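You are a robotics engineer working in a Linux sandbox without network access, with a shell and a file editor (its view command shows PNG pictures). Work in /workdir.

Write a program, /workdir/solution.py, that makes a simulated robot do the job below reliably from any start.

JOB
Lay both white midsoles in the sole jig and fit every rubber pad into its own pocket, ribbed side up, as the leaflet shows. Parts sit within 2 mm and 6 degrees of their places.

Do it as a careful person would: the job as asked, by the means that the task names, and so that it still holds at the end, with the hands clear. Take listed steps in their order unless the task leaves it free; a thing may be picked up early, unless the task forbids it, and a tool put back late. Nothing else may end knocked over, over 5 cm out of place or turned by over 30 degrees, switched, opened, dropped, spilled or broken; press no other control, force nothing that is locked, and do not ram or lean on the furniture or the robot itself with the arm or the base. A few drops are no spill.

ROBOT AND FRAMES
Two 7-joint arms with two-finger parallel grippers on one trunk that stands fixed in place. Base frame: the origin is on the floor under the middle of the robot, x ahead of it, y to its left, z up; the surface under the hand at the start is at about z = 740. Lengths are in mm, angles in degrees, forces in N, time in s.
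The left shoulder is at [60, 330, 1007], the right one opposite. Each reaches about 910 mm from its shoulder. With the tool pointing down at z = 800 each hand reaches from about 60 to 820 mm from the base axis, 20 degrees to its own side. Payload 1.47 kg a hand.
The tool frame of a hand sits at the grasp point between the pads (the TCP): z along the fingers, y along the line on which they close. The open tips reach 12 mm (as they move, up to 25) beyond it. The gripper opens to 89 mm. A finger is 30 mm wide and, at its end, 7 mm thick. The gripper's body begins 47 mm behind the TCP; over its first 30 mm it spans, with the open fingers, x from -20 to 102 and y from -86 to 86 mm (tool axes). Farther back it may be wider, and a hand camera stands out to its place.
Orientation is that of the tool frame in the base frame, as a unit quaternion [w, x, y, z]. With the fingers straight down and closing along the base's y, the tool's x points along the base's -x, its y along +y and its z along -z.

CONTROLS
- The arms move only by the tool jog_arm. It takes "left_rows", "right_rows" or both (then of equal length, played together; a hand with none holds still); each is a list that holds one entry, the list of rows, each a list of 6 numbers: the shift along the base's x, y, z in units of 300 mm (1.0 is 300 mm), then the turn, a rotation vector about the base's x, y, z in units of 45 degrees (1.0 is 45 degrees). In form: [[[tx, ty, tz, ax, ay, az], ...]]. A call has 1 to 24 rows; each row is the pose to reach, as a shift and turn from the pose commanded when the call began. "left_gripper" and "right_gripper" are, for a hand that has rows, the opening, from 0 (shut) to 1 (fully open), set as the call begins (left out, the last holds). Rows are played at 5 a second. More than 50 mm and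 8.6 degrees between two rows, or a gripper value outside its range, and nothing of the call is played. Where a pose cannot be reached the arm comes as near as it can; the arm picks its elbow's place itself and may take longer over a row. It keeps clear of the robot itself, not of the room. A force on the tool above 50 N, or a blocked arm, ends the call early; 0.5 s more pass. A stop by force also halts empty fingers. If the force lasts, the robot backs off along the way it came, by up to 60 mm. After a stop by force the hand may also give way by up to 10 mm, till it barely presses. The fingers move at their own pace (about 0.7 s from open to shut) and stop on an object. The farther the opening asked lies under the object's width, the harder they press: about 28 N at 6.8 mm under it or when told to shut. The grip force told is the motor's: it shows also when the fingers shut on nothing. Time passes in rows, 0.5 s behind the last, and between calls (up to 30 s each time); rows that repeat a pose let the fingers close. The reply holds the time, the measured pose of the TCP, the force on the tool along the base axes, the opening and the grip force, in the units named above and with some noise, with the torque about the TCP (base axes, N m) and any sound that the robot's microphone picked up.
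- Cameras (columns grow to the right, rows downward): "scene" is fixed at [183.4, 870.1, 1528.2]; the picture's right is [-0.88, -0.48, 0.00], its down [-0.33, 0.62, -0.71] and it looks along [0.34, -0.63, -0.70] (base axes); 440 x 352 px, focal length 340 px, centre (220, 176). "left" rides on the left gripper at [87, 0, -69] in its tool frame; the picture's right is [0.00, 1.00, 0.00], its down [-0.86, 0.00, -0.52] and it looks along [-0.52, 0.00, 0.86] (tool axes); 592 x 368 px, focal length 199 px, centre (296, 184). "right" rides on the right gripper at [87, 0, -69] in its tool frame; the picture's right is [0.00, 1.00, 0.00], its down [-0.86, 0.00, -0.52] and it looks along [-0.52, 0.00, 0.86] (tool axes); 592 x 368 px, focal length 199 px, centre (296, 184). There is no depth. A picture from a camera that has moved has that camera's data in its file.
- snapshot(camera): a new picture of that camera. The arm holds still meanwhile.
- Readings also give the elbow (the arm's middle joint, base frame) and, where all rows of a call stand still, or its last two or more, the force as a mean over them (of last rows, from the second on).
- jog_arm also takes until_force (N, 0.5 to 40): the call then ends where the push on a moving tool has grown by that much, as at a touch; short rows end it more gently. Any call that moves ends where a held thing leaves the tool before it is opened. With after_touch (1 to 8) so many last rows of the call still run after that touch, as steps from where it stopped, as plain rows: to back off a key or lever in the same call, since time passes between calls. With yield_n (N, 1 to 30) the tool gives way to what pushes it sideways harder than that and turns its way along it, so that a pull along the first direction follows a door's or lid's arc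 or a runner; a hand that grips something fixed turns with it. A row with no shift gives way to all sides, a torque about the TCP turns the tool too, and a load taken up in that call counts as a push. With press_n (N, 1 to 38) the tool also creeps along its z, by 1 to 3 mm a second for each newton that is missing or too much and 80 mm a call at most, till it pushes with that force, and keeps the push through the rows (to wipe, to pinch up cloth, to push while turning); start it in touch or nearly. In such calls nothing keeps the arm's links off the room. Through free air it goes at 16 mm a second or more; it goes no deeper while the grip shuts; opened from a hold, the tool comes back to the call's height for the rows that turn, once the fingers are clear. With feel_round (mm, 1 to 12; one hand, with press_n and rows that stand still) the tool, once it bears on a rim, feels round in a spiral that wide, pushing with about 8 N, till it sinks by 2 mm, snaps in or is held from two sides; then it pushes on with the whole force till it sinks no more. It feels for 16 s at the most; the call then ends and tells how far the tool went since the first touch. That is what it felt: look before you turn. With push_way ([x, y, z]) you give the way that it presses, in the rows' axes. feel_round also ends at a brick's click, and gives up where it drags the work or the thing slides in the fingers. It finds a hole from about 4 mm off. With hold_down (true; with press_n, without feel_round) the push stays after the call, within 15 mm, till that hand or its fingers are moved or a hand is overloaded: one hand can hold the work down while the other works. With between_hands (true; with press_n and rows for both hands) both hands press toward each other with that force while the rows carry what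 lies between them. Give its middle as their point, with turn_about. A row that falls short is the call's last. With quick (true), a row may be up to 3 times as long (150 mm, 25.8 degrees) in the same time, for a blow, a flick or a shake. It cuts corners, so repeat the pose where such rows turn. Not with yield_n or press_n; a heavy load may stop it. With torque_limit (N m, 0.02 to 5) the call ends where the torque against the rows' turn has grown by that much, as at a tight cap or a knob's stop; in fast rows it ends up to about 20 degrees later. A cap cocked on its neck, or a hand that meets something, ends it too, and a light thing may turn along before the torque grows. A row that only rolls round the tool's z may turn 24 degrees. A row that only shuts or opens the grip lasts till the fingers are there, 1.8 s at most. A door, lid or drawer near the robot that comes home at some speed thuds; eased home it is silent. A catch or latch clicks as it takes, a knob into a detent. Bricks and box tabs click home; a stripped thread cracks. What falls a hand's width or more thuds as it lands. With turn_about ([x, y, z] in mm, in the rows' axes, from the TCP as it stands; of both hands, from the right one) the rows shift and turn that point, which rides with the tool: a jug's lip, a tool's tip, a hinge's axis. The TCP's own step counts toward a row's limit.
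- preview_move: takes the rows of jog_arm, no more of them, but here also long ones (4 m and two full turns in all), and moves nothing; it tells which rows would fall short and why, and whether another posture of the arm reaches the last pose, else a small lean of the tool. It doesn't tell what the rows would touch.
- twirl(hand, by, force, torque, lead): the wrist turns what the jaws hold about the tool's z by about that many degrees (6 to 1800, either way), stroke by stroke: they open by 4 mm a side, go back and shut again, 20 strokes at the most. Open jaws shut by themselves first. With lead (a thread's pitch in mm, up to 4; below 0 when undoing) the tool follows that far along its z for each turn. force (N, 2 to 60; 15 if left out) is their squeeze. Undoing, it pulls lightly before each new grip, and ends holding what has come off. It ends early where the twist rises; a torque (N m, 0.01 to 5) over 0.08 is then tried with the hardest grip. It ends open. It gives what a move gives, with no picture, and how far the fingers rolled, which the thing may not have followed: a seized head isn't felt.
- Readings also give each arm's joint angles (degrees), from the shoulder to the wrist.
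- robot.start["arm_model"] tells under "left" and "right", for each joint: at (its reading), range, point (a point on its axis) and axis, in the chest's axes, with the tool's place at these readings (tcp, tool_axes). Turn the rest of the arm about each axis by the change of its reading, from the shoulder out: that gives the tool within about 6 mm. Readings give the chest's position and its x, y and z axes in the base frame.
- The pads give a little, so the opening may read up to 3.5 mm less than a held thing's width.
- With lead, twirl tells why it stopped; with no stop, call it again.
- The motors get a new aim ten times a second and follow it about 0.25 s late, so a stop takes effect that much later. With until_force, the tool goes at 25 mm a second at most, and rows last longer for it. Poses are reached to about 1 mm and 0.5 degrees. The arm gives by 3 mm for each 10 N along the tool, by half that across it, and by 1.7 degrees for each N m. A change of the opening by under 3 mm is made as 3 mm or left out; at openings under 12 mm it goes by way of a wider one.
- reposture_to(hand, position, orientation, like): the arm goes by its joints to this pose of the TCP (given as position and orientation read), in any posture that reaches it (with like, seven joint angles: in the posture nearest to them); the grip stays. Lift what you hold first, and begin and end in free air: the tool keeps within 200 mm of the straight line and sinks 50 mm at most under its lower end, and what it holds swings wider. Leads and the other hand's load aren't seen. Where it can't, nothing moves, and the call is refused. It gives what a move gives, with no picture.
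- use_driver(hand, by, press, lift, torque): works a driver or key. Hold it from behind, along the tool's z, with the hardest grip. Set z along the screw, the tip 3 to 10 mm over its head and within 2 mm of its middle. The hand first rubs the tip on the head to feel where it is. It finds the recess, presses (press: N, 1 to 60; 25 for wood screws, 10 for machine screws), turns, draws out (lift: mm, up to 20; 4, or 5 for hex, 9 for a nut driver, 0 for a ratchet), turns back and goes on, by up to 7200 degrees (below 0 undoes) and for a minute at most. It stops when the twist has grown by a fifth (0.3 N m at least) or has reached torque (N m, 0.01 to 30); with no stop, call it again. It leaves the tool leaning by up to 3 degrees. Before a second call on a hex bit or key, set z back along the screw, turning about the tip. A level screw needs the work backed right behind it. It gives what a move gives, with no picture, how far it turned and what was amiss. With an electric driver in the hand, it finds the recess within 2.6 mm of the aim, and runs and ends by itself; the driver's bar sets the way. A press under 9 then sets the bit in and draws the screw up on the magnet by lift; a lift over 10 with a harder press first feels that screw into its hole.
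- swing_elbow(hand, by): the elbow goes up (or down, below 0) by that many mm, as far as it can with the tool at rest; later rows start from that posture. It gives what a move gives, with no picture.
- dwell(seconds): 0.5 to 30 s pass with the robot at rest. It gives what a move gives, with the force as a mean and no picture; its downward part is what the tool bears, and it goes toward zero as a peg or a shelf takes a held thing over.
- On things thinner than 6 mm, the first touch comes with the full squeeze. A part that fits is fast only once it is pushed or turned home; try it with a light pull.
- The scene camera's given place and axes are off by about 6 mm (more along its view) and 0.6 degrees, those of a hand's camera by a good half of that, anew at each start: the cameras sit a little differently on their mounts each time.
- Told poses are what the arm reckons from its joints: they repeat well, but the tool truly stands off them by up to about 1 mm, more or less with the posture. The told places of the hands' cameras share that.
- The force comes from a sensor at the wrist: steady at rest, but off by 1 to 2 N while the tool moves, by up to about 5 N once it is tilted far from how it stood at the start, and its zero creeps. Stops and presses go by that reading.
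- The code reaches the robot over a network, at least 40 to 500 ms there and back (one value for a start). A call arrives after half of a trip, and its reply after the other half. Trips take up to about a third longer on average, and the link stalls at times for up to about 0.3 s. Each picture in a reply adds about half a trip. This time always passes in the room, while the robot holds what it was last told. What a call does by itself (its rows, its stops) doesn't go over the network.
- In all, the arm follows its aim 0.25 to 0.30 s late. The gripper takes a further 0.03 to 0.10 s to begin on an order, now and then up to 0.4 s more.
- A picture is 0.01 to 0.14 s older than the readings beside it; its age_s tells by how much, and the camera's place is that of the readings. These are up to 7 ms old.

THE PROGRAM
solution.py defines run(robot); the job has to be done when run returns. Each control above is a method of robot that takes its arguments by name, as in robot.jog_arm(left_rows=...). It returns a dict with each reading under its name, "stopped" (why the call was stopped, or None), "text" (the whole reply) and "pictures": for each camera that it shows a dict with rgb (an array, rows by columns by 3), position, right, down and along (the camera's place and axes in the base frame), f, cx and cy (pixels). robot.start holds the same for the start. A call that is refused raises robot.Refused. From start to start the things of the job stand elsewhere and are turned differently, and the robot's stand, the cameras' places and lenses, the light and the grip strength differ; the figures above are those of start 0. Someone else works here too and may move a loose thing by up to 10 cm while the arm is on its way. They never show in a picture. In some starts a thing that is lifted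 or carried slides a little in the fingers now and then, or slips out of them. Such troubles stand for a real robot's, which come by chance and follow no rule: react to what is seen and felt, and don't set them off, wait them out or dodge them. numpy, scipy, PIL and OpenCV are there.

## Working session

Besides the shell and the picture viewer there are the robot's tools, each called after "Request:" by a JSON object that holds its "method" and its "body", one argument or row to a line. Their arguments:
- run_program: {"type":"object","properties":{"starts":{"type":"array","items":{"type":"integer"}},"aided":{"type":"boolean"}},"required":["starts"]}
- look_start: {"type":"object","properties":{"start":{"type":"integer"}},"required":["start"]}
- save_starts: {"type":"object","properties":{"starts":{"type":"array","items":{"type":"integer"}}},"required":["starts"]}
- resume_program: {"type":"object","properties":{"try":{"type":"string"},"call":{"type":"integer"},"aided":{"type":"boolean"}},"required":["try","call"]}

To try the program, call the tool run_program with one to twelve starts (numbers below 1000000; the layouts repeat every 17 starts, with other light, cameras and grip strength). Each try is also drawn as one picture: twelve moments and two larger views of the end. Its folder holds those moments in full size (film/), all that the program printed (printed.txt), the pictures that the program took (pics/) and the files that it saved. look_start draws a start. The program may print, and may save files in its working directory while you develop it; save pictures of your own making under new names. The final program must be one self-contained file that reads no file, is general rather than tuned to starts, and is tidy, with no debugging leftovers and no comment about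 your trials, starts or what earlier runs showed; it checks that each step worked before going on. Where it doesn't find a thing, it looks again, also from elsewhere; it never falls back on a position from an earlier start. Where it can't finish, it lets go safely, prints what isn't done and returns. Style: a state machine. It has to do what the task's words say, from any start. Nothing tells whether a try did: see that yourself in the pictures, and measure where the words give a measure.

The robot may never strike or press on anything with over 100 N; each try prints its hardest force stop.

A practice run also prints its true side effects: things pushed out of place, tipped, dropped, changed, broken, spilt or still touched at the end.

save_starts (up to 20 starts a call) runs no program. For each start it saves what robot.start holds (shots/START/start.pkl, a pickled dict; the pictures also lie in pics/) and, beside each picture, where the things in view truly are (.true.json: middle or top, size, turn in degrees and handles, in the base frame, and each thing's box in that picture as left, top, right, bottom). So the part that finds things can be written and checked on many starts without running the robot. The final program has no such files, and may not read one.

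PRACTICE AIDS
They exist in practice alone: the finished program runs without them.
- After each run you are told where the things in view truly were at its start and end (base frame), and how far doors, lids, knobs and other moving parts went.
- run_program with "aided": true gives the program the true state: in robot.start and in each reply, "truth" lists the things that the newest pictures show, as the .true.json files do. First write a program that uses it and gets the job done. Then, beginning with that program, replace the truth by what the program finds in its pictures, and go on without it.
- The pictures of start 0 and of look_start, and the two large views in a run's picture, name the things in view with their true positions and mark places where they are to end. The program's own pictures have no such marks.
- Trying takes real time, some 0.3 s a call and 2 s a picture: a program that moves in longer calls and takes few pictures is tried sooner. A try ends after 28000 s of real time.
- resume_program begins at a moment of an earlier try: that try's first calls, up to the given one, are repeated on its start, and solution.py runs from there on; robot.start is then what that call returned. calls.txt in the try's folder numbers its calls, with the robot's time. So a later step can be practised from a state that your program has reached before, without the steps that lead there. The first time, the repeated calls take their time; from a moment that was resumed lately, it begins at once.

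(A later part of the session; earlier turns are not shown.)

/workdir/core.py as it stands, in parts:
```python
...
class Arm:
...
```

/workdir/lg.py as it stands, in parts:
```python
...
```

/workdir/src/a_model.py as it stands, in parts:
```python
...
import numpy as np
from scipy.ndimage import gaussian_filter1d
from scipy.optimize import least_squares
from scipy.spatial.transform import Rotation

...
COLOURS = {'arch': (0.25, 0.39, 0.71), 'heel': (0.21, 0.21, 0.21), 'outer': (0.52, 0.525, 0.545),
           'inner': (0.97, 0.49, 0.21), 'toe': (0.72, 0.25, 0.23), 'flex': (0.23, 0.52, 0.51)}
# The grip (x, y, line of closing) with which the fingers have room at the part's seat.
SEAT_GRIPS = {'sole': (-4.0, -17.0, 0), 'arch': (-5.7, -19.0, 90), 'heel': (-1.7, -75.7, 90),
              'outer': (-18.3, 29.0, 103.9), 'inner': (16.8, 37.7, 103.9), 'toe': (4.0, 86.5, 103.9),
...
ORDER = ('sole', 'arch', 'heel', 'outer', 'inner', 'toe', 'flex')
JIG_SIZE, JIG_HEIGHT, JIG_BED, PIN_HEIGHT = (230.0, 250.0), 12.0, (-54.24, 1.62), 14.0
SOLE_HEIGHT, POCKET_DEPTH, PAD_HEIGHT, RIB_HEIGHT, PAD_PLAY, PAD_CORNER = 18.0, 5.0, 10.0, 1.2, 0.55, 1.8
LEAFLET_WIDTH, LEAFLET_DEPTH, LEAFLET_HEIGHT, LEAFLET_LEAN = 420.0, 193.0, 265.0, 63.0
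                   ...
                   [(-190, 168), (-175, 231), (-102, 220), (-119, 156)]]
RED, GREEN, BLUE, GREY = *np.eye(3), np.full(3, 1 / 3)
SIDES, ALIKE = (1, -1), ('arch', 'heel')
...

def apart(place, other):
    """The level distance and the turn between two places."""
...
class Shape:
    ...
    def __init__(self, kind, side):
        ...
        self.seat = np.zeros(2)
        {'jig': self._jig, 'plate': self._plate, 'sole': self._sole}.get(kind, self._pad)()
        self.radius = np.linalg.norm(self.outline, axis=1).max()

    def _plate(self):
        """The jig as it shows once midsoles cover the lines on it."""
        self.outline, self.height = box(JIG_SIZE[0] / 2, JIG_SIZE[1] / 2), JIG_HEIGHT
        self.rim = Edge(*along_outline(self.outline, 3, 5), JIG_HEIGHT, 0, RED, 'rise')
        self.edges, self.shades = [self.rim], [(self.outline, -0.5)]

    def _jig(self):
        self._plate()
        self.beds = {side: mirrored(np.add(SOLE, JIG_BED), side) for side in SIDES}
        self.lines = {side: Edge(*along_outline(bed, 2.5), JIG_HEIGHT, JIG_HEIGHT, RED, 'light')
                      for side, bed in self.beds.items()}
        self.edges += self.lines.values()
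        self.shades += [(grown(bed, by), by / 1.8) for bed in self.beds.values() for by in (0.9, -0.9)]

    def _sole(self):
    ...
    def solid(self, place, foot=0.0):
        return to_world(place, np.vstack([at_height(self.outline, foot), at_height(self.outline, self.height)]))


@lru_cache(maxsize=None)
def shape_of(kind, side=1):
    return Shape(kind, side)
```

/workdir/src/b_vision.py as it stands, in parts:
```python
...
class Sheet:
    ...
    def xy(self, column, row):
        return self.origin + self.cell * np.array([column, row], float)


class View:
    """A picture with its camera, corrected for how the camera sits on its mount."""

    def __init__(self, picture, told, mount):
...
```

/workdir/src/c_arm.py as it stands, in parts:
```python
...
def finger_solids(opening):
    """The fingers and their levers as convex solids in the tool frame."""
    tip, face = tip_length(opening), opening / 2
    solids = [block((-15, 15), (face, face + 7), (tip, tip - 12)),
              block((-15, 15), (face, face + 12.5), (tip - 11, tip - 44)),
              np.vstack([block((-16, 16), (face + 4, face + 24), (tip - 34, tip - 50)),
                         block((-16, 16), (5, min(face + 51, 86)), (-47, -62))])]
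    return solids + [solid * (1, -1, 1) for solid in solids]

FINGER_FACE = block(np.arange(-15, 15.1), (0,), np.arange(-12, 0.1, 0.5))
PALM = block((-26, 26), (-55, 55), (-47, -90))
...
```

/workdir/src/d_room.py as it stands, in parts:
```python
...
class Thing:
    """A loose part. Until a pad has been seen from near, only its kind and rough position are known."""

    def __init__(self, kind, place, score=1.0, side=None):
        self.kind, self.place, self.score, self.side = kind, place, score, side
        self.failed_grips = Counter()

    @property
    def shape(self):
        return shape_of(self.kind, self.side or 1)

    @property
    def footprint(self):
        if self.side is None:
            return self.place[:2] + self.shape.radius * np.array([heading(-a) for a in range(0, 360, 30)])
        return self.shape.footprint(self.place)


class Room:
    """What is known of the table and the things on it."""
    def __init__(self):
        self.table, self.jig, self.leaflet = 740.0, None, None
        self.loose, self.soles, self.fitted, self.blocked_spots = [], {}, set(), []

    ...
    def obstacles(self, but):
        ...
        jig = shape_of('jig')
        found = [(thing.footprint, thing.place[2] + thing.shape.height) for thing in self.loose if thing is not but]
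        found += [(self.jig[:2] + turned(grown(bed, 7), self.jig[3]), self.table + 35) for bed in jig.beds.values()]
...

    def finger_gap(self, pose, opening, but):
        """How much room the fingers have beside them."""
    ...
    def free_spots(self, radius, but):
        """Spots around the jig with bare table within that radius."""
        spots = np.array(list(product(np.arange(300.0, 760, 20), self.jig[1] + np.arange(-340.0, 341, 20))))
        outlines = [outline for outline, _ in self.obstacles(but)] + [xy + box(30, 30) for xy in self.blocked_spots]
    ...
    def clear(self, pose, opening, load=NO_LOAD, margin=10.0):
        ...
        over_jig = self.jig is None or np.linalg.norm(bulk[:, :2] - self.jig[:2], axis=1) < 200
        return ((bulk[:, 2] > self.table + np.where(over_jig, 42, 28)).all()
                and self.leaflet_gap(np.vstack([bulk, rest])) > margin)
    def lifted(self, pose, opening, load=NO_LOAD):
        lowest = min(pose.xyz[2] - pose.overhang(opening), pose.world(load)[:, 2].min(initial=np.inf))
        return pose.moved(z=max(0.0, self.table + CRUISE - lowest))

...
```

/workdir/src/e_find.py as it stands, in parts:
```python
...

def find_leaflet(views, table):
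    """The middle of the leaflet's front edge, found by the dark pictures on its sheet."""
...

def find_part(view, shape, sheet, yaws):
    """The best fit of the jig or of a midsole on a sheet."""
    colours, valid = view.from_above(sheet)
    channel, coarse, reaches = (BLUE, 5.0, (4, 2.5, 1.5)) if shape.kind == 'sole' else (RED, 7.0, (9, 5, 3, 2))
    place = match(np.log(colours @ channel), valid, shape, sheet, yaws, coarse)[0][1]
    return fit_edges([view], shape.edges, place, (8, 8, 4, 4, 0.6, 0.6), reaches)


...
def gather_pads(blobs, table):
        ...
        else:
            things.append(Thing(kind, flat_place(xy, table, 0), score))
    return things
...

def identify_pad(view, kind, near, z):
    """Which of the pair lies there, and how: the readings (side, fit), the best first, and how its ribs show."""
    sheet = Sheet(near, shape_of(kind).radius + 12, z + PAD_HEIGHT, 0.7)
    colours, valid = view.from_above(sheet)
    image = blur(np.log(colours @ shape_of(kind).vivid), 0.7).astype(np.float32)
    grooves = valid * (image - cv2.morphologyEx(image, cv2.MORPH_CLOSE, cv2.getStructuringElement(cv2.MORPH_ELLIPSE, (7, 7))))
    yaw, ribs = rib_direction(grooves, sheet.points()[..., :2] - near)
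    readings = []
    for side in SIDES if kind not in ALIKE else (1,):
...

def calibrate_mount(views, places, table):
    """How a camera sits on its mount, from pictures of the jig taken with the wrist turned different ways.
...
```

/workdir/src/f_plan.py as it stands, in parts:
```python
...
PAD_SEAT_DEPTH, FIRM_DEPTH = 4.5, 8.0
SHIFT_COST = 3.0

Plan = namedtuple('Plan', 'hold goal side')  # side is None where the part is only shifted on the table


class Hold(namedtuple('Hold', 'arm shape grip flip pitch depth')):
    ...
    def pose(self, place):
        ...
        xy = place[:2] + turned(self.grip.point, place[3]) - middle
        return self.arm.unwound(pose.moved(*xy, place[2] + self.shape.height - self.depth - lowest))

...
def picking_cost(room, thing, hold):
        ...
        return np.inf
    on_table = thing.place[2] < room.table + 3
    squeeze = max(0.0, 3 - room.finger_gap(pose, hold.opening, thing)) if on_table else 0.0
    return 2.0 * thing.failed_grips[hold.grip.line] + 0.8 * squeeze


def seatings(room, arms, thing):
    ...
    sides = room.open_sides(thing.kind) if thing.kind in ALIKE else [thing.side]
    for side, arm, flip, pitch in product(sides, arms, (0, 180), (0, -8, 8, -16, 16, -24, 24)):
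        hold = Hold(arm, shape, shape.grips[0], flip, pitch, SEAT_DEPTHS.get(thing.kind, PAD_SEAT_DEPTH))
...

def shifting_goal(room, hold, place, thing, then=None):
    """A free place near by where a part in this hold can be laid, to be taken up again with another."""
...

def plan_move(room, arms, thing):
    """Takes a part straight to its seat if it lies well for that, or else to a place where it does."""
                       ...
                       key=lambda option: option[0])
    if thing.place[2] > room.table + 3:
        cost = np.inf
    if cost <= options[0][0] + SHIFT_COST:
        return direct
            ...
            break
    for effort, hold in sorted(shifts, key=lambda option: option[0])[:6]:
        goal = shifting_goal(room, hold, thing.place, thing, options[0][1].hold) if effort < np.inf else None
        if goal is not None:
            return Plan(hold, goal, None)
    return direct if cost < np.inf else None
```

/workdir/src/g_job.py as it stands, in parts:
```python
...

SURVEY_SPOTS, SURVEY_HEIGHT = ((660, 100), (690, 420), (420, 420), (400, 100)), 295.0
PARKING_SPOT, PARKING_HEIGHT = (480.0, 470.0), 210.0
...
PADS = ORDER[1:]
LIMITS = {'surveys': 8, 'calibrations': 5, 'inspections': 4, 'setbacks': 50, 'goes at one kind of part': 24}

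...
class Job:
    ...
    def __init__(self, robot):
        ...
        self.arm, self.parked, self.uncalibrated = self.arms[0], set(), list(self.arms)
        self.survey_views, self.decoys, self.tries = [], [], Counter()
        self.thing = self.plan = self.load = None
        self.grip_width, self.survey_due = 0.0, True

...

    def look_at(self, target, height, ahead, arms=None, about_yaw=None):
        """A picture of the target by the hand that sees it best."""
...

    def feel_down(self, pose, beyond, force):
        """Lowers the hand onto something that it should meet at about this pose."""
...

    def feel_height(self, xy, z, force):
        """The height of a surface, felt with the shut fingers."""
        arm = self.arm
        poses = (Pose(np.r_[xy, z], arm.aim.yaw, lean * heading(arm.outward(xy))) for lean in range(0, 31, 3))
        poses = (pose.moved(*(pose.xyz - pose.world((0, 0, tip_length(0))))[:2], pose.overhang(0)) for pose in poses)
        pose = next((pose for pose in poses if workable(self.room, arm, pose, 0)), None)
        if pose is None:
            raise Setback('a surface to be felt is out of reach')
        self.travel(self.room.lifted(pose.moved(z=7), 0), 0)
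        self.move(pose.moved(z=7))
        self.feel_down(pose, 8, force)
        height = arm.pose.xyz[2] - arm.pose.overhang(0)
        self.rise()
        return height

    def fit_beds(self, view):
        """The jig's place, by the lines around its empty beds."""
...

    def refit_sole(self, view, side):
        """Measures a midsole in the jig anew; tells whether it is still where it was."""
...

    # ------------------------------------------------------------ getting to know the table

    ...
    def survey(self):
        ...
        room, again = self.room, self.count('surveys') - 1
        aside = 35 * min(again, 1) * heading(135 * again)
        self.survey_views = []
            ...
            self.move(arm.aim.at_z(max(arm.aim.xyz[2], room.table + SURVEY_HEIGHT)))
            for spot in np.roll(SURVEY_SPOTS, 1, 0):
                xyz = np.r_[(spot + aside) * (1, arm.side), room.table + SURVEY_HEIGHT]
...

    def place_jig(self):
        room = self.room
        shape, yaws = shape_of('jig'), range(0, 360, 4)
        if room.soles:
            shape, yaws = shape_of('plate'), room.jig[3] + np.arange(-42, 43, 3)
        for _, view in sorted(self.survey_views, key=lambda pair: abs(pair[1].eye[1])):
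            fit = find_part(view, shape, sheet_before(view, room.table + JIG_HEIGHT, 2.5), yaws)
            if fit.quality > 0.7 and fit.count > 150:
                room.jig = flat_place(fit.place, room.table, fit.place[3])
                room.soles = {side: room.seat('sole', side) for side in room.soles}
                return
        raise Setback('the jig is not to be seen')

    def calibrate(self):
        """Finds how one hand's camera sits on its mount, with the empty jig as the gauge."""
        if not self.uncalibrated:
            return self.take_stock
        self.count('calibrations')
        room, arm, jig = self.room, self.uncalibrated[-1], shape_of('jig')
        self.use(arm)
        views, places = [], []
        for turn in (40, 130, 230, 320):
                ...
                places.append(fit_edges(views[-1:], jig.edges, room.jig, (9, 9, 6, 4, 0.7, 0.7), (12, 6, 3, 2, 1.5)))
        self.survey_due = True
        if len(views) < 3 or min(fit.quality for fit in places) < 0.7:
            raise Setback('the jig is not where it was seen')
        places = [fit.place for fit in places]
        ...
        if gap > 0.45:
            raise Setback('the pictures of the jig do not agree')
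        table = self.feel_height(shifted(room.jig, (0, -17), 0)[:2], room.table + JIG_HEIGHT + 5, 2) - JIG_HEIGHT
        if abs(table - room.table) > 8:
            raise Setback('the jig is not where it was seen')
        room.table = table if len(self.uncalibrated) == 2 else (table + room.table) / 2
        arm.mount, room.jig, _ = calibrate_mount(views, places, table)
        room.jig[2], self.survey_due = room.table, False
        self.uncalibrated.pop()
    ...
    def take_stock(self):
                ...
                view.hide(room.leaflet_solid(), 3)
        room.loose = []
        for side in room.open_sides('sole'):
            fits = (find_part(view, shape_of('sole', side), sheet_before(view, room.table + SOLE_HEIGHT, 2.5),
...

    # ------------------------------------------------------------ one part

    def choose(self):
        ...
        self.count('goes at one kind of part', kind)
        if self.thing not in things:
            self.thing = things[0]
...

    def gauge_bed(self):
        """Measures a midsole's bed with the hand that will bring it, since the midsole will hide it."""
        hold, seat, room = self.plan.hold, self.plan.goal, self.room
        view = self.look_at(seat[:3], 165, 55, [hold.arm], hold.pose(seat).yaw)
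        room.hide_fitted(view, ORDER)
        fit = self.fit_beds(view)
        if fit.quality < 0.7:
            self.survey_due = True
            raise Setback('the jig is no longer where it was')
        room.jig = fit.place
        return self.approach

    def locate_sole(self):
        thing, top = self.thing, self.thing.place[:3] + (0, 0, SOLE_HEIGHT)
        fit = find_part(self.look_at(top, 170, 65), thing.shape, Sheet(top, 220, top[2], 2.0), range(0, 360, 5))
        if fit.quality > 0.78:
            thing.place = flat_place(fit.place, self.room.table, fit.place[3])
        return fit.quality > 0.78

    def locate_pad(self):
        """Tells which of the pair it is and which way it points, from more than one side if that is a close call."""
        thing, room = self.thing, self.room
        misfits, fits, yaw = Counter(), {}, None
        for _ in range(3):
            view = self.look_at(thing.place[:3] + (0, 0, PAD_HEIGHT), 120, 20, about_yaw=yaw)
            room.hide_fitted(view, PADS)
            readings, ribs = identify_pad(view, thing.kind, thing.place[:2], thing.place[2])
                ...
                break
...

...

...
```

```bash
cd /workdir && for r in 0:351 3:392 4:672; do s=${r%:*}; c=${r#*:}; sed -n "$((c-1)),$((c+8))p" runs/015_start$s/calls.txt | tr '\n' ';'; echo; grep -A3 "^\[$c .*survey" runs/015_start$s/full.txt | cut -c1-150; done; cat > t23.py <<'EOF'
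from lg import *
for d,c in (('0',351),('3',392),('4',672)):
    for l in shots('runs/015_start'+d):
        if c-12<l['call']<c+14: r=l['reply']; h=l['hand']; print(d,l['call'],l['state'],h,np.array(r[h+'_position']),np.array(r[h+'_joint angles']),np.array(r[('left' if h=='right' else 'right')+'_position']))
EOF
python t23.py | cut -c1-200
```

```text
350 689.8 s snapshot;351 691.2 s jog_arm;352 693.3 s jog_arm;353 697.6 s jog_arm;354 697.8 s snapshot;355 700.8 s jog_arm;356 701.9 s jog_arm;357 703.0 s jog_arm;358 706.1 s jog_arm;359 706.3 s snapshot;
[351 t=691] survey 
survey: the left hand stopped on its way (not there)
[355 t=701] recover 
[356 t=702] choose table 740.07 jig [548.4, 228.2, 740.1, 270.0] leaflet [792.5, 160.0, 740.1, -89.5] [('outer', 0.4, [599.0, 106.0]), ('inner', 2.8, 
391 716.3 s jog_arm;392 717.5 s jog_arm;393 720.5 s jog_arm;394 721.9 s jog_arm;395 725.5 s jog_arm;396 725.5 s snapshot;397 728.1 s jog_arm;398 729.1 s jog_arm;399 730.1 s jog_arm;400 733.4 s jog_arm;
[392 t=718] survey 
survey: the left hand stopped on its way (not there)
[397 t=728] recover 
[398 t=729] choose table 739.80 jig [587.4, -430.9, 739.8, 269.7] leaflet [760.0, 172.5, 739.8, -87.0] [('inner', 3.6, [619.0, -250.0]), ('toe', 3.5, 
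671 1175.2 s jog_arm;672 1175.3 s snapshot;673 1191.7 s jog_arm;674 1193.2 s jog_arm;675 1196.8 s jog_arm;676 1196.9 s snapshot;677 1199.5 s jog_arm;678 1200.5 s jog_arm;679 1201.5 s jog_arm;680 1204.7 s jog_arm;
[672 t=1175] survey 
survey: the left hand stopped on its way (not there)
[677 t=1200] recover 
[678 t=1200] choose table 740.26 jig [66.7, 636.5, 740.3, 270.9] leaflet [761.5, -12.5, 740.3, -97.0] []
0 342 aim left [579.  299.7 816.9] [  1.3  20.9   2.1 116.3  -1.   42.6 -71.1] [ 480.  -470.4  950.1]
0 348 check left [577.9 299.3 825.9] [  1.1  19.8   2.4 116.2  -1.   43.9 -71.2] [ 480.  -470.4  950.1]
0 350 locate left [588.7 172.2 809.5] [ 10.3  27.1   6.9 108.2  -4.2  45.  -63.5] [ 479.9 -470.5  950. ]
0 354 survey left [ 424.2   75.2 1035. ] [  15.4   -7.1   18.6  113.1    2.2   73.6 -156.9] [ 480.  -470.4  950.1]
0 359 survey left [ 400.3  134.9 1035.2] [  19.1  -17.2    9.4  123.1    2.9   73.7 -157.4] [ 480.  -470.4  950. ]
0 361 survey left [ 660.8  135.1 1035.8] [  14.9   34.6    5.2   57.7   -2.8   87.6 -153.8] [ 480.  -470.5  950.1]
0 363 survey left [ 690.2  454.9 1035.7] [  -8.4   38.7   -5.6   51.1    3.6   90.2 -156.6] [ 480.  -470.4  950.1]
3 381 grip right [ 619.8 -252.9  769.7] [ 30.4  36.4 -25.1 104.7  21.5  43.7  55.2] [479.8 469.8 949.4]
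3 384 aim right [ 626.4 -393.3  816. ] [ 20.4  33.4 -31.  102.3  21.5  50.4  55.4] [479.9 469.7 949.4]
3 396 survey left [ 424.5   74.8 1034.4] [  -0.5   -8.    33.2  113.1    4.6   73.6 -158.2] [ 480.  -469.9  950. ]
3 401 survey left [ 399.6  135.3 1034.5] [  -4.4  -19.9   29.2  123.1   10.2   74.5 -164.1] [ 480.  -469.9  950. ]
3 403 survey left [ 659.7  135.  1035.5] [   3.    36.7   26.6   57.5  -15.3   88.9 -147.9] [ 480.1 -470.1  950. ]
3 405 survey left [ 689.9  455.3 1034.5] [ -19.8   39.4   16.7   51.1  -10.4   90.6 -150.4] [ 480.2 -469.9  950. ]
4 661 survey left [ 384.6  420.  1035. ] [   4.5  -29.2  -16.1  131.9   -7.8   76.4 -147.4] [ 479.9 -469.9  949.4]
4 666 survey right [ 364.8 -100.  1034.4] [  36.8  -19.     0.2  125.1    0.1   73.7 -154.9] [479.4 470.1 949.9]
4 668 survey right [ 625.2 -100.1 1034.4] [  26.2   28.4   -6.2   67.8    3.    84.  -156.8] [479.5 470.2 950. ]
4 670 survey right [ 654.9 -420.5 1034.6] [   4.4   27.2  -18.9   70.8    8.7   83.4 -160. ] [479.6 470.2 949.9]
4 672 survey right [ 384.9 -420.1 1034.6] [   7.2  -29.7  -18.   132.1   -9.3   76.3 -146.1] [479.5 470.2 949.8]
4 676 survey left [ 424.3   75.  1034.8] [  29.7   -6.9    5.1  113.3    0.4   73.3 -155.3] [ 480.  -470.3  949.6]
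4 681 survey left [ 398.9  134.4 1034.9] [  26.3  -16.9    3.3  123.     0.8   73.9 -155.7] [ 479.9 -470.   949.5]
4 683 survey left [ 659.4  134.4 1034.8] [  18.8   34.7   -1.2   57.6    0.5   87.9 -155.5] [ 480.  -470.4  949.6]
4 685 survey left [ 688.9  454.6 1034.8] [  -5.4   39.   -11.2   51.1    6.8   90.7 -158. ] [ 480.1 -470.   949.6]
```

```bash
cd /workdir && mkdir -p bak && cp -r src bak/src_v1 && python - <<'EOF'
import re
def sub(path, old, new, n=1):
    s=open(path).read(); assert s.count(old)==n, (path, old, s.count(old)); open(path,'w').write(s.replace(old,new))
A='src/a_model.py'
sub(A,"from scipy.ndimage import gaussian_filter1d\nfrom scipy.optimize import least_squares\n","from scipy.ndimage import gaussian_filter1d, map_coordinates\nfrom scipy.optimize import least_squares\nfrom scipy.spatial.distance import cdist\n")
sub(A,"""'toe': (0.72, 0.25, 0.23), 'flex': (0.23, 0.52, 0.51)}
""","""'toe': (0.72, 0.25, 0.23), 'flex': (0.23, 0.52, 0.51)}
PLATE_COLOUR, SOLE_COLOUR, POCKET_COLOUR = (0.50, 0.56, 0.63), (1.14, 1.09, 1.03), (0.92, 0.82, 0.62)
""")
sub(A,"""JIG_SIZE, JIG_HEIGHT, JIG_BED, PIN_HEIGHT = (230.0, 250.0), 12.0, (-54.24, 1.62), 14.0
""","""JIG_SIZE, JIG_HEIGHT, JIG_BED, PIN_HEIGHT, PIN_RADIUS = (230.0, 250.0), 12.0, (-54.24, 1.62), 14.0, 4.0
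PINS = [(-23.1, 97.75), (-78.0, 93.6), (-10.1, 46.9), (-98.3, 41.3), (-77.8, -96.25), (-33.6, -96.25)]
""")
sub(A,"RED, GREEN, BLUE, GREY = *np.eye(3), np.full(3, 1 / 3)","RED, BLUE, GREY = np.array([1.0, 0, 0]), np.array([0, 0, 1.0]), np.full(3, 1 / 3)")
sub(A,'''def apart(place, other):''','''def tilt_of(place):
    return float(np.linalg.norm(place[4:]))


def apart(place, other):''')
sub(A,"{'jig': self._jig, 'plate': self._plate, 'sole': self._sole}","{'jig': self._jig, 'sole': self._sole}")
sub(A,'''    def _plate(self):
        """The jig as it shows once midsoles cover the lines on it."""
        self.outline, self.height = box(JIG_SIZE[0] / 2, JIG_SIZE[1] / 2), JIG_HEIGHT
        self.rim = Edge(*along_outline(self.outline, 3, 5), JIG_HEIGHT, 0, RED, 'rise')
        self.edges, self.shades = [self.rim], [(self.outline, -0.5)]

    def _jig(self):
        self._plate()
        self.beds''','''    def _jig(self):
        self.outline, self.height = box(JIG_SIZE[0] / 2, JIG_SIZE[1] / 2), JIG_HEIGHT
        self.rim = Edge(*along_outline(self.outline, 3, 5), JIG_HEIGHT, 0, RED, 'rise')
        self.pins = [pin + box(PIN_RADIUS, PIN_RADIUS) for side in SIDES for pin in mirrored(PINS, side)]
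        self.beds''')
sub(A,'''        self.edges += self.lines.values()
        self.shades += [(grown(bed, by), by / 1.8) for bed in self.beds.values() for by in (0.9, -0.9)]
''','''        self.edges = [self.rim, *self.lines.values()]
        self.shades = [(self.outline, -0.5), *((grown(bed, by), by / 1.8) for bed in self.beds.values() for by in (0.9, -0.9))]
''')
sub(A,'''        return to_world(place, np.vstack([at_height(self.outline, foot), at_height(self.outline, self.height)]))
''','''        return to_world(place, np.vstack([at_height(self.outline, foot), at_height(self.outline, self.height)]))

    def middle(self, place):
        return to_world(place, (0, 0, self.height / 2))

    def place_around(self, middle, axes):
        return place_from(middle - axes[:, 2] * self.height / 2, axes)
''')

D='src/d_room.py'
sub(D,'''    """A loose part. Until a pad has been seen from near, only its kind and rough position are known."""

    def __init__(self, kind, place, score=1.0, side=None):
        self.kind, self.place, self.score, self.side = kind, place, score, side
        self.failed_grips = Counter()
''','''    """A loose part. Until a pad has been seen from near, only its kind and rough position are known.

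    One that has fallen is astray: it may lie tilted, upside down or on top of something.
    """

    def __init__(self, kind, place, side=None, score=1.0):
        self.kind, self.place, self.side, self.score = kind, place, side, score
        self.astray, self.failed_grips = False, Counter()
''')
sub(D,'''    @property
    def footprint(self):
        if self.side is None:
            return self.place[:2] + self.shape.radius * np.array([heading(-a) for a in range(0, 360, 30)])
        return self.shape.footprint(self.place)
''','''    @property
    def solid(self):
        if self.side is None:
            ring = self.shape.radius * np.array([heading(-angle) for angle in range(0, 360, 30)])
            return self.place[:3] + np.vstack([at_height(ring, 0), at_height(ring, self.shape.height)])
        return self.shape.solid(self.place)

    def read_as_overturned(self):
        """A part has the same outline as its mirror image turned upside down."""
        self.place = self.shape.place_around(self.shape.middle(self.place), attitude(self.place) * (-1, 1, -1))
        self.side = self.side if self.kind in ALIKE else -self.side
''')
sub(D,"self.table, self.jig, self.leaflet = 740.0, None, None\n","self.table, self.jig, self.middle, self.leaflet = 740.0, None, None, None\n")
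sub(D,"found = [(thing.footprint, thing.place[2] + thing.shape.height) for thing in self.loose if thing is not but]","found = [(solid[:, :2], solid[:, 2].max()) for solid in (thing.solid for thing in self.loose if thing is not but)]")
sub(D,'''    def finger_gap(self, pose, opening, but):''','''    def relief(self, sheet, but):
        """The height of what is known to lie on each cell of a sheet."""
        jig = shape_of('jig')
        solids = [jig.solid(self.jig), *(shape_of(*part).solid(self.seat(*part)) for part in self.fitted),
                  *(thing.solid for thing in self.loose if thing is not but)]
        tops = [solid[len(solid) // 2:] for solid in solids]
        tops += [to_world(self.jig, at_height(pin, JIG_HEIGHT + PIN_HEIGHT)) for pin in jig.pins]
        heights = np.full((sheet.size,) * 2, self.table)
        for top in sorted(tops, key=lambda top: top[:, 2].max()):
            fill(heights, sheet.cells(top[:, :2]), top[:, 2].max())
        return heights

    def finger_gap(self, pose, opening, but):''')
sub(D,"self.jig[1] + np.arange(-340.0, 341, 20)","self.middle[1] + np.arange(-340.0, 341, 20)")
sub(D,'''        return ((bulk[:, 2] > self.table + np.where(over_jig, 42, 28)).all()''','''        return ((bulk[:, 2] > self.table + np.where(over_jig, 42, 28 if self.open_sides('sole') else 17)).all()''')
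sub(D,'''        return pose.moved(z=max(0.0, self.table + CRUISE - lowest))''','''        cruise = max([self.table + CRUISE, *(thing.solid[:, 2].max() + 10 for thing in self.loose if thing.astray)])
        return pose.moved(z=max(0.0, cruise - lowest))''')

B='src/b_vision.py'
sub(B,'''        return self.origin + self.cell * np.array([column, row], float)
''','''        return self.origin + self.cell * np.array([column, row], float)

    def values(self, raster, points):
        columns, rows = np.clip(np.round(self.cells(points[:, :2])), 0, self.size - 1).astype(int).T
        return raster[rows, columns]
''')

E='src/e_find.py'
sub(E,'''def find_part(view, shape, sheet, yaws):
    """The best fit of the jig or of a midsole on a sheet."""
    colours, valid = view.from_above(sheet)
    channel, coarse, reaches = (BLUE, 5.0, (4, 2.5, 1.5)) if shape.kind == 'sole' else (RED, 7.0, (9, 5, 3, 2))
    place = match(np.log(colours @ channel), valid, shape, sheet, yaws, coarse)[0][1]
    return fit_edges([view], shape.edges, place, (8, 8, 4, 4, 0.6, 0.6), reaches)
''','''def match_part(view, shape, sheet, yaws):
    """Roughly where the jig or a midsole is on a sheet."""
    colours, valid = view.from_above(sheet)
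    channel, coarse = (BLUE, 5.0) if shape.kind == 'sole' else (RED, 7.0)
    return match(np.log(colours @ channel), valid, shape, sheet, yaws, coarse)[0][1]


def find_part(view, shape, sheet, yaws, edges=None):
    """The best fit of the jig or of a midsole that lies level on a sheet."""
    reaches = (4, 2.5, 1.5) if shape.kind == 'sole' else (9, 5, 3, 2)
    return fit_edges([view], edges or shape.edges, match_part(view, shape, sheet, yaws), (8, 8, 4, 4, 0.6, 0.6), reaches)
''')
sub(E,"things.append(Thing(kind, flat_place(xy, table, 0), score))","things.append(Thing(kind, flat_place(xy, table, 0), score=score))")
sub(E,'''def identify_pad(view, kind, near, z):
    """Which of the pair lies there, and how: the readings (side, fit), the best first, and how its ribs show."""
    sheet = Sheet(near, shape_of(kind).radius + 12, z + PAD_HEIGHT, 0.7)
    colours, valid = view.from_above(sheet)
    image = blur(np.log(colours @ shape_of(kind).vivid), 0.7).astype(np.float32)
    grooves = valid * (image - cv2.morphologyEx(image, cv2.MORPH_CLOSE, cv2.getStructuringElement(cv2.MORPH_ELLIPSE, (7, 7))))
    yaw, ribs = rib_direction(grooves, sheet.points()[..., :2] - near)
''','''def grooves_on(view, kind, place):
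    """The thin dark lines on top of a pad that lies level about there: a sheet, their depth, and where it is valid."""
    sheet = Sheet(place, shape_of(kind).radius + 12, place[2] + PAD_HEIGHT, 0.7)
    colours, valid = view.from_above(sheet)
    image = blur(np.log(colours @ shape_of(kind).vivid), 0.7).astype(np.float32)
    filled = cv2.morphologyEx(image, cv2.MORPH_CLOSE, cv2.getStructuringElement(cv2.MORPH_ELLIPSE, (7, 7)))
    return sheet, valid * (image - filled), valid


def identify_pad(view, kind, near):
    """Which of the pair lies there, and how: the readings (side, fit), the best first, and how its ribs show."""
    sheet, grooves, valid = grooves_on(view, kind, near)
    yaw, ribs = rib_direction(grooves, sheet.points()[..., :2] - near[:2])
''')
sub(E,'''def calibrate_mount(''','''def likeness(view, kind, sheet, bare):
    """For each pixel: 1 where it has the colour of this kind of pad, -1 where not, 0 where it is hidden."""
    colours, valid = view.from_above(sheet, 75)
    share = blur(view.rgb + 1, 0.8) / np.median(colours[valid & bare], 0)
    cells = colour_cells(share, kind)
    if kind == 'outer':
        off = [np.ptp(np.log(share / colour), axis=2) for colour in (COLOURS[kind], PLATE_COLOUR, SOLE_COLOUR)]
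        cells &= np.argmin(off, 0) == 0
    return (2.0 * cells - 1) * view.free


def covered(view, sums, shape, middles, axes):
    """For many poses of a pad at once: the likeness summed over its silhouette (from its sums along the rows)."""
    points, normals = along_outline(shape.outline, 3)
    eyes = np.einsum('nj,njk->nk', view.eye - middles, axes)
    facing = eyes[:, :2] @ normals.T > (points * normals).sum(1)
    levels = np.where(facing == (eyes[:, 2:] > 0), -0.5, 0.45) * shape.height
    world = middles[:, None] + points @ axes[:, :, :2].transpose(0, 2, 1) + levels[..., None] * axes[:, None, :, 2]
    columns, rows = np.moveaxis(view.project(world), 2, 0)
    steps = (np.roll(rows, -1, 1) - np.roll(rows, 1, 1)) / 2
    area = (columns * steps).sum(1)
    return (map_coordinates(sums, (rows, columns - 0.5), order=1, mode='nearest') * steps).sum(1) * np.sign(area), np.abs(area)


def fit_silhouettes(views, likenesses, shape, near):
    """The place of a pad that may lie anyhow, and what share of its silhouettes has its colour.

    Many random poses around `near` are tried, and the best of them are improved by ever smaller random steps.
    """
    random, sums = np.random.default_rng(0), []
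    for view, image in zip(views, likenesses):
        total = np.cumsum(image, 1)
        sums.append(total - total[:, [int(np.clip(view.project(near)[0], 0, image.shape[1] - 1))]])

    def rate(middles, axes):
        return np.sum([covered(view, total, shape, middles, axes) for view, total in zip(views, sums)], 0)

    tilts = random.normal(size=(3000, 3)) * (1, 1, 0) * random.choice((0.15, 0.4, 1.0), (3000, 1))
    axes = (Rotation.from_rotvec(tilts) * Rotation.from_rotvec(random.uniform(0, 2 * np.pi, (3000, 1)) * (0, 0, 1))).as_matrix()
    middles = near + random.normal(size=(3000, 3)) * (4, 4, 6)
    best = np.argsort(-rate(middles, axes)[0])[:24]
    for step in np.geomspace(3, 0.3, 24):
        noise = random.normal(size=(24 * 30, 6)) * step * (np.arange(24 * 30) % 30 > 0)[:, None]
        middles = np.repeat(middles[best], 30, 0) + noise[:, :3]
        axes = Rotation.from_rotvec(4 * noise[:, 3:], degrees=True).as_matrix() @ np.repeat(axes[best], 30, 0)
        sum_inside, area = rate(middles, axes)
        best = sum_inside.reshape(24, 30).argmax(1) + 30 * np.arange(24)
    top = sum_inside.argmax()
    return shape.place_around(middles[top], axes[top]), (1 + sum_inside[top] / area[top]) / 2


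def calibrate_mount(''')
EOF
```

```text
(no output)
```

```bash
cd /workdir && python - <<'EOF'
def sub(path, old, new, n=1):
    s=open(path).read(); assert s.count(old)==n, (path, old, s.count(old)); open(path,'w').write(s.replace(old,new))
C='src/c_arm.py'
sub(C,'''FINGER_FACE = block(''','''def finger_points(opening):
    """Points all round the ends of both fingers, in the tool frame."""
    tip, face = tip_length(opening), opening / 2
    finger = np.vstack([block(range(-15, 16, 6), (face, face + 7), tip - np.array([0, 4, 8])),
                        block(range(-15, 16, 6), (face, face + 12.5), tip - np.array([11, 20, 30, 40]))])
    return np.vstack([finger, finger * (1, -1, 1)])


FINGER_FACE = block(''')
D='src/d_room.py'
sub(D,'''        tip, face = tip_length(opening), opening / 2
        finger = np.vstack([block(range(-15, 16, 6), (face, face + 7), tip - np.array([0, 4, 8])),
                            block(range(-15, 16, 6), (face, face + 12.5), tip - np.array([11, 20, 30, 40]))])
        points = pose.world(np.vstack([finger, finger * (1, -1, 1)]))
''','''        points = pose.world(finger_points(opening))
''')
sub(D,"self.astray, self.failed_grips = False, Counter()","self.astray, self.failed_lines = False, []")
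sub(D,'''    def read_as_overturned(self):''','''    def failures(self, grip):
        """How often a grip much like this one has failed."""
        return sum(abs(wrap(2 * (grip.line - line))) < 20 for line in self.failed_lines)

    def read_as_overturned(self):''')
sub(D,"self.loose, self.soles, self.fitted, self.blocked_spots = [], {}, set(), []","self.loose, self.lookalikes, self.soles, self.fitted, self.blocked_spots = [], [], {}, set(), []")
F='src/f_plan.py'
sub(F,'''SHIFT_COST = 3.0
''','''SHIFT_COST = 3.0
PITCHES = (0, -8, 8, -16, 16, -24, 24)
QUARTER_TURNS = {35: -55, -55: 35}  # the pitch of the hand before and after it stands a pad on edge or lays it flat
''')
sub(F,"return self.arm.unwound(pose.moved(*xy, place[2] + self.shape.height - self.depth - lowest))","return self.arm.unwound(pose.moved(*xy, self.shape.solid(place)[:, 2].max() - self.depth - lowest))")
sub(F,'''    on_table = thing.place[2] < room.table + 3
    squeeze = max(0.0, 3 - room.finger_gap(pose, hold.opening, thing)) if on_table else 0.0
    return 2.0 * thing.failed_grips[hold.grip.line] + 0.8 * squeeze
''','''    return 2.0 * thing.failures(hold.grip) + 0.8 * max(0.0, 3 - room.finger_gap(pose, hold.opening, thing))
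''')
sub(F,"product(sides, arms, (0, 180), (0, -8, 8, -16, 16, -24, 24))","product(sides, arms, (0, 180), PITCHES)")
s=open(F).read()
i=s.index('def shifting_goal'); j=s.index('def plan_move')
s=s[:i]+'''def shifting_goal(room, thing, hold, load, place, then=None):
    """A free place near `place`, and tilted like it, where a load can be laid to be taken up with another hold."""
    arm, spots = hold.arm, room.free_spots(thing.shape.radius + 24, thing)
    for spot in spots[np.argsort(np.linalg.norm(spots - place[:2], axis=1))]:
        for turn in sorted(range(-175, 176, 25), key=abs):
            goal = np.r_[spot, 0, place[3] + arm.outward(spot) - arm.outward(place) + turn, place[4:]]
            pose = load.pose(goal, (0, 0))
            goal[2] = room.table - min(thing.shape.solid(goal)[:, 2].min(), pose.xyz[2] - pose.overhang(hold.grip.width))
            if (workable(room, arm, arm.unwound(pose.moved(z=goal[2])), hold.opening, spare=15)
                    and (then is None or workable(room, then.arm, then.pose(goal), then.opening, spare=15))):
                return goal
    return None


def plan_shift(room, thing, holds, then=None):
    """A move to a free place with the cheapest of the holds (cost, hold) that allows one."""
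    for cost, hold in sorted(holds, key=lambda option: option[0])[:6]:
        load = Load(thing.shape, thing.place, hold.pose(thing.place))
        goal = shifting_goal(room, thing, hold, load, thing.place, then) if cost < np.inf else None
        if goal is not None:
            return Plan(hold, goal, None)
    return None


'''+s[j:]
open(F,'w').write(s)
sub(F,'''    if thing.place[2] > room.table + 3:
        cost = np.inf
''','')
sub(F,'''    for effort, hold in sorted(shifts, key=lambda option: option[0])[:6]:
        goal = shifting_goal(room, hold, thing.place, thing, options[0][1].hold) if effort < np.inf else None
        if goal is not None:
            return Plan(hold, goal, None)
    return direct if cost < np.inf else None
''','''    return plan_shift(room, thing, shifts, options[0][1].hold) or (direct if cost < np.inf else None)


class Rescue:
    """Plans how a part that is astray gets back onto the table, and right side up."""

    def __init__(self, room, arms, thing):
        self.room, self.arms, self.thing, self.place = room, arms, thing, thing.place
        shape, rim = thing.shape, along_outline(thing.shape.outline, 1.2)[0]
        self.walls = to_world(self.place, np.vstack([at_height(rim, z) for z in np.linspace(0, shape.height - RIB_HEIGHT, 5)]))
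        self.middle = shape.middle(self.place)
        self.sheet = Sheet(self.middle, 110, room.table, 0.5)
        self.relief = cv2.dilate(room.relief(self.sheet, thing), np.ones((7, 7)))

    def plan(self):
        rolls = self.quarter_turns() if tilt_of(self.place) > 60 else []
        for _, hold, load, after in rolls:
            if workable(self.room, hold.arm, hold.pose(self.place), hold.opening, spare=3):
                goal = shifting_goal(self.room, self.thing, hold, load, after)
                if goal is not None:
                    return Plan(hold, goal, None)
        holds = []
        for pitch in (*PITCHES, -32, 32, -42, -52):
            if min((cost for cost, _ in holds), default=np.inf) > 1 + 0.15 * abs(pitch):
                holds += [(cost + 0.15 * abs(pitch), hold) for cost, hold in self.holds(range(0, 180, 6), pitch)
                          if workable(self.room, hold.arm, hold.pose(self.place), hold.opening, spare=3)]
        return plan_shift(self.room, self.thing, holds, rolls[0][1] if rolls else None)

    def holds(self, lines, pitch):
        """The holds that close along these lines, each as deep as the things around allow: (cost, hold)."""
        for line, offset in product(lines, (0, -6, 6, -12, 12)):
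            across, along = turned(self.walls[:, :2] - self.middle[:2], -line).T
            across = across[np.abs(along - offset) < 18]
            if np.ptp(across) > FULL_OPENING - 8:
                continue
            point = self.middle[:2] + turned([(across.min() + across.max()) / 2, offset], line)
            grip = Grip(turned(point - self.place[:2], -self.place[3]), line - self.place[3], np.ptp(across), 0.0)
            for flip in (0, 180):
                hold = Hold(self.arms[0], self.thing.shape, grip, flip, pitch, min(np.ptp(self.walls[:, 2]) + 2, 22))
                for _ in range(2):
                    points = hold.pose(self.place).world(np.vstack([finger_points(grip.width), finger_points(hold.opening)]))
                    lack = max(0.0, (self.sheet.values(self.relief, points) + 0.8 - points[:, 2]).max())
                    hold = hold._replace(depth=max(hold.depth - lack, 0.5))
                cost = self.flaw(hold) + 2.0 * self.thing.failures(grip)
                if cost < 25:
                    for arm in self.arms:
                        yield cost + 0.002 * np.linalg.norm(point - arm.shoulder[:2]), hold._replace(arm=arm)

    def flaw(self, hold):
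        """How poor a hold is: shallow, on slanting walls, on spots that do not face each other, or off centre."""
        pose, width = hold.pose(self.place), hold.grip.width
        x, y, z = ((self.walls - pose.xyz) @ pose.axes - (0, 0, tip_length(width))).T
        between, near = (np.abs(x) < 13) & (z < -1.5), (np.abs(x) < 21) & (z < 4)
        if between.sum() < 10:
            return np.inf
        spots = [np.column_stack([x, z])[between & (way > way[between].max() - 0.8)] for way in (y, -y)]
        skew = bearing((np.ptp(y[between]), cdist(*spots).min()))
        bite = min(-spot[:, 1].min() for spot in spots)
        off_centre = abs(np.vstack(spots)[:, 0].mean() - x.mean())
        return 0.2 * skew + np.ptp(y[near]) - np.ptp(y[between]) + max(0.0, 7 - bite) + 0.05 * off_centre

    def quarter_turns(self):
        """Ways to bring a pad's ribs a quarter turn nearer to the top, the best first: (cost, hold, load, place after)."""
        shape, axes, found = self.thing.shape, attitude(self.place), []
        straight_side = axes[:, :2] @ heading(shape.grips[0].line + 90)
        line = bearing(straight_side) if tilt_of(self.place) > 135 else bearing(axes[:, 2]) + 90
        for pitch, then in QUARTER_TURNS.items():
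            for cost, hold in self.holds([line], pitch):
                pose = hold.pose(self.place)
                load, rolled = Load(shape, self.place, pose), pose._replace(lean=then * heading(pose.yaw))
                after, walls = load.place(rolled), rolled.world((self.walls - pose.xyz) @ pose.axes)
                base = walls[walls[:, 2] < walls[:, 2].min() + 1, :2] @ heading(line)
                fall = max(0.0, walls[:, 2].min() - rolled.xyz[2] + rolled.overhang(hold.grip.width))
                if tilt_of(after) < tilt_of(self.place) - 45:
                    found.append((cost + 0.4 * fall + 0.3 * max(0.0, 18 - np.ptp(base)), hold, load, after))
        return sorted(found, key=lambda option: option[0])
''')

G='src/g_job.py'
sub(G,"SURVEY_SPOTS, SURVEY_HEIGHT = ((660, 100), (690, 420), (420, 420), (400, 100)), 295.0","SURVEY_SPOTS, SURVEY_HEIGHT = ((375, 100), (635, 100), (665, 420), (395, 420)), 295.0")
sub(G,"aside = 35 * min(again, 1) * heading(135 * again)","aside = 25 * heading(135 * again)")
sub(G,"for spot in np.roll(SURVEY_SPOTS, 1, 0):","for spot in SURVEY_SPOTS:")
sub(G,"LIMITS = {'surveys': 8, 'calibrations': 5, 'inspections': 4, 'setbacks': 50, 'goes at one kind of part': 24}","LIMITS = {'surveys': 14, 'calibrations': 6, 'inspections': 5, 'setbacks': 60, 'goes at one kind of part': 30}")
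sub(G,"self.survey_views, self.decoys, self.tries = [], [], Counter()","self.survey_views, self.decoys, self.dropped, self.tries = [], [], set(), Counter()")
sub(G,"self.grip_width, self.survey_due = 0.0, True","self.grip_width, self.balks, self.survey_due = 0.0, 0, True")
s=open(G).read()
def between(s,a,b,new):
    i=s.index(a); j=s.index(b,i); return s[:i]+new+s[j:]
s=between(s,"    def look_at(","    def feel_down(",'''    def best_sight(self, target, height, ahead, arms=None, about_yaw=0.0, leeway=180):
        """The arm that gets the best view of the target, and its pose for that."""
        options = []
        for arm in arms or self.arms:
            yaws = arm.outward(target) + arm.side * np.arange(30, 331, 30)
            pose, cost = self.room.sight(arm, target, height, ahead, yaws[np.abs(wrap(yaws - about_yaw)) <= leeway])
            options.append((cost + (0 if arm is self.arm else 25), arm, pose))
        return min(options, key=lambda option: option[0])[1:]

    def look_from(self, arm, pose):
        if pose is None:
            raise Setback('no hand can get a view')
        self.use(arm)
        self.travel(pose, FULL_OPENING)
        return arm.look()

    def look_at(self, *args, **options):
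        return self.look_from(*self.best_sight(*args, **options))

''')
s=between(s,"    def feel_down(","    def fit_beds(",'''    def feel_height(self, xy, z, force):
        """The height of a surface that should be near z, felt with the shut fingers."""
        arm = self.arm
        poses = (Pose(np.r_[xy, z], arm.aim.yaw, lean * heading(arm.outward(xy))) for lean in range(0, 31, 3))
        poses = (pose.moved(*(pose.xyz - pose.world((0, 0, tip_length(0))))[:2], pose.overhang(0)) for pose in poses)
        pose = next((pose for pose in map(arm.unwound, poses) if workable(self.room, arm, pose, 0)), None)
        if pose is None:
            raise Setback('a surface to be felt is out of reach')
        self.travel(pose.moved(z=13), 0)
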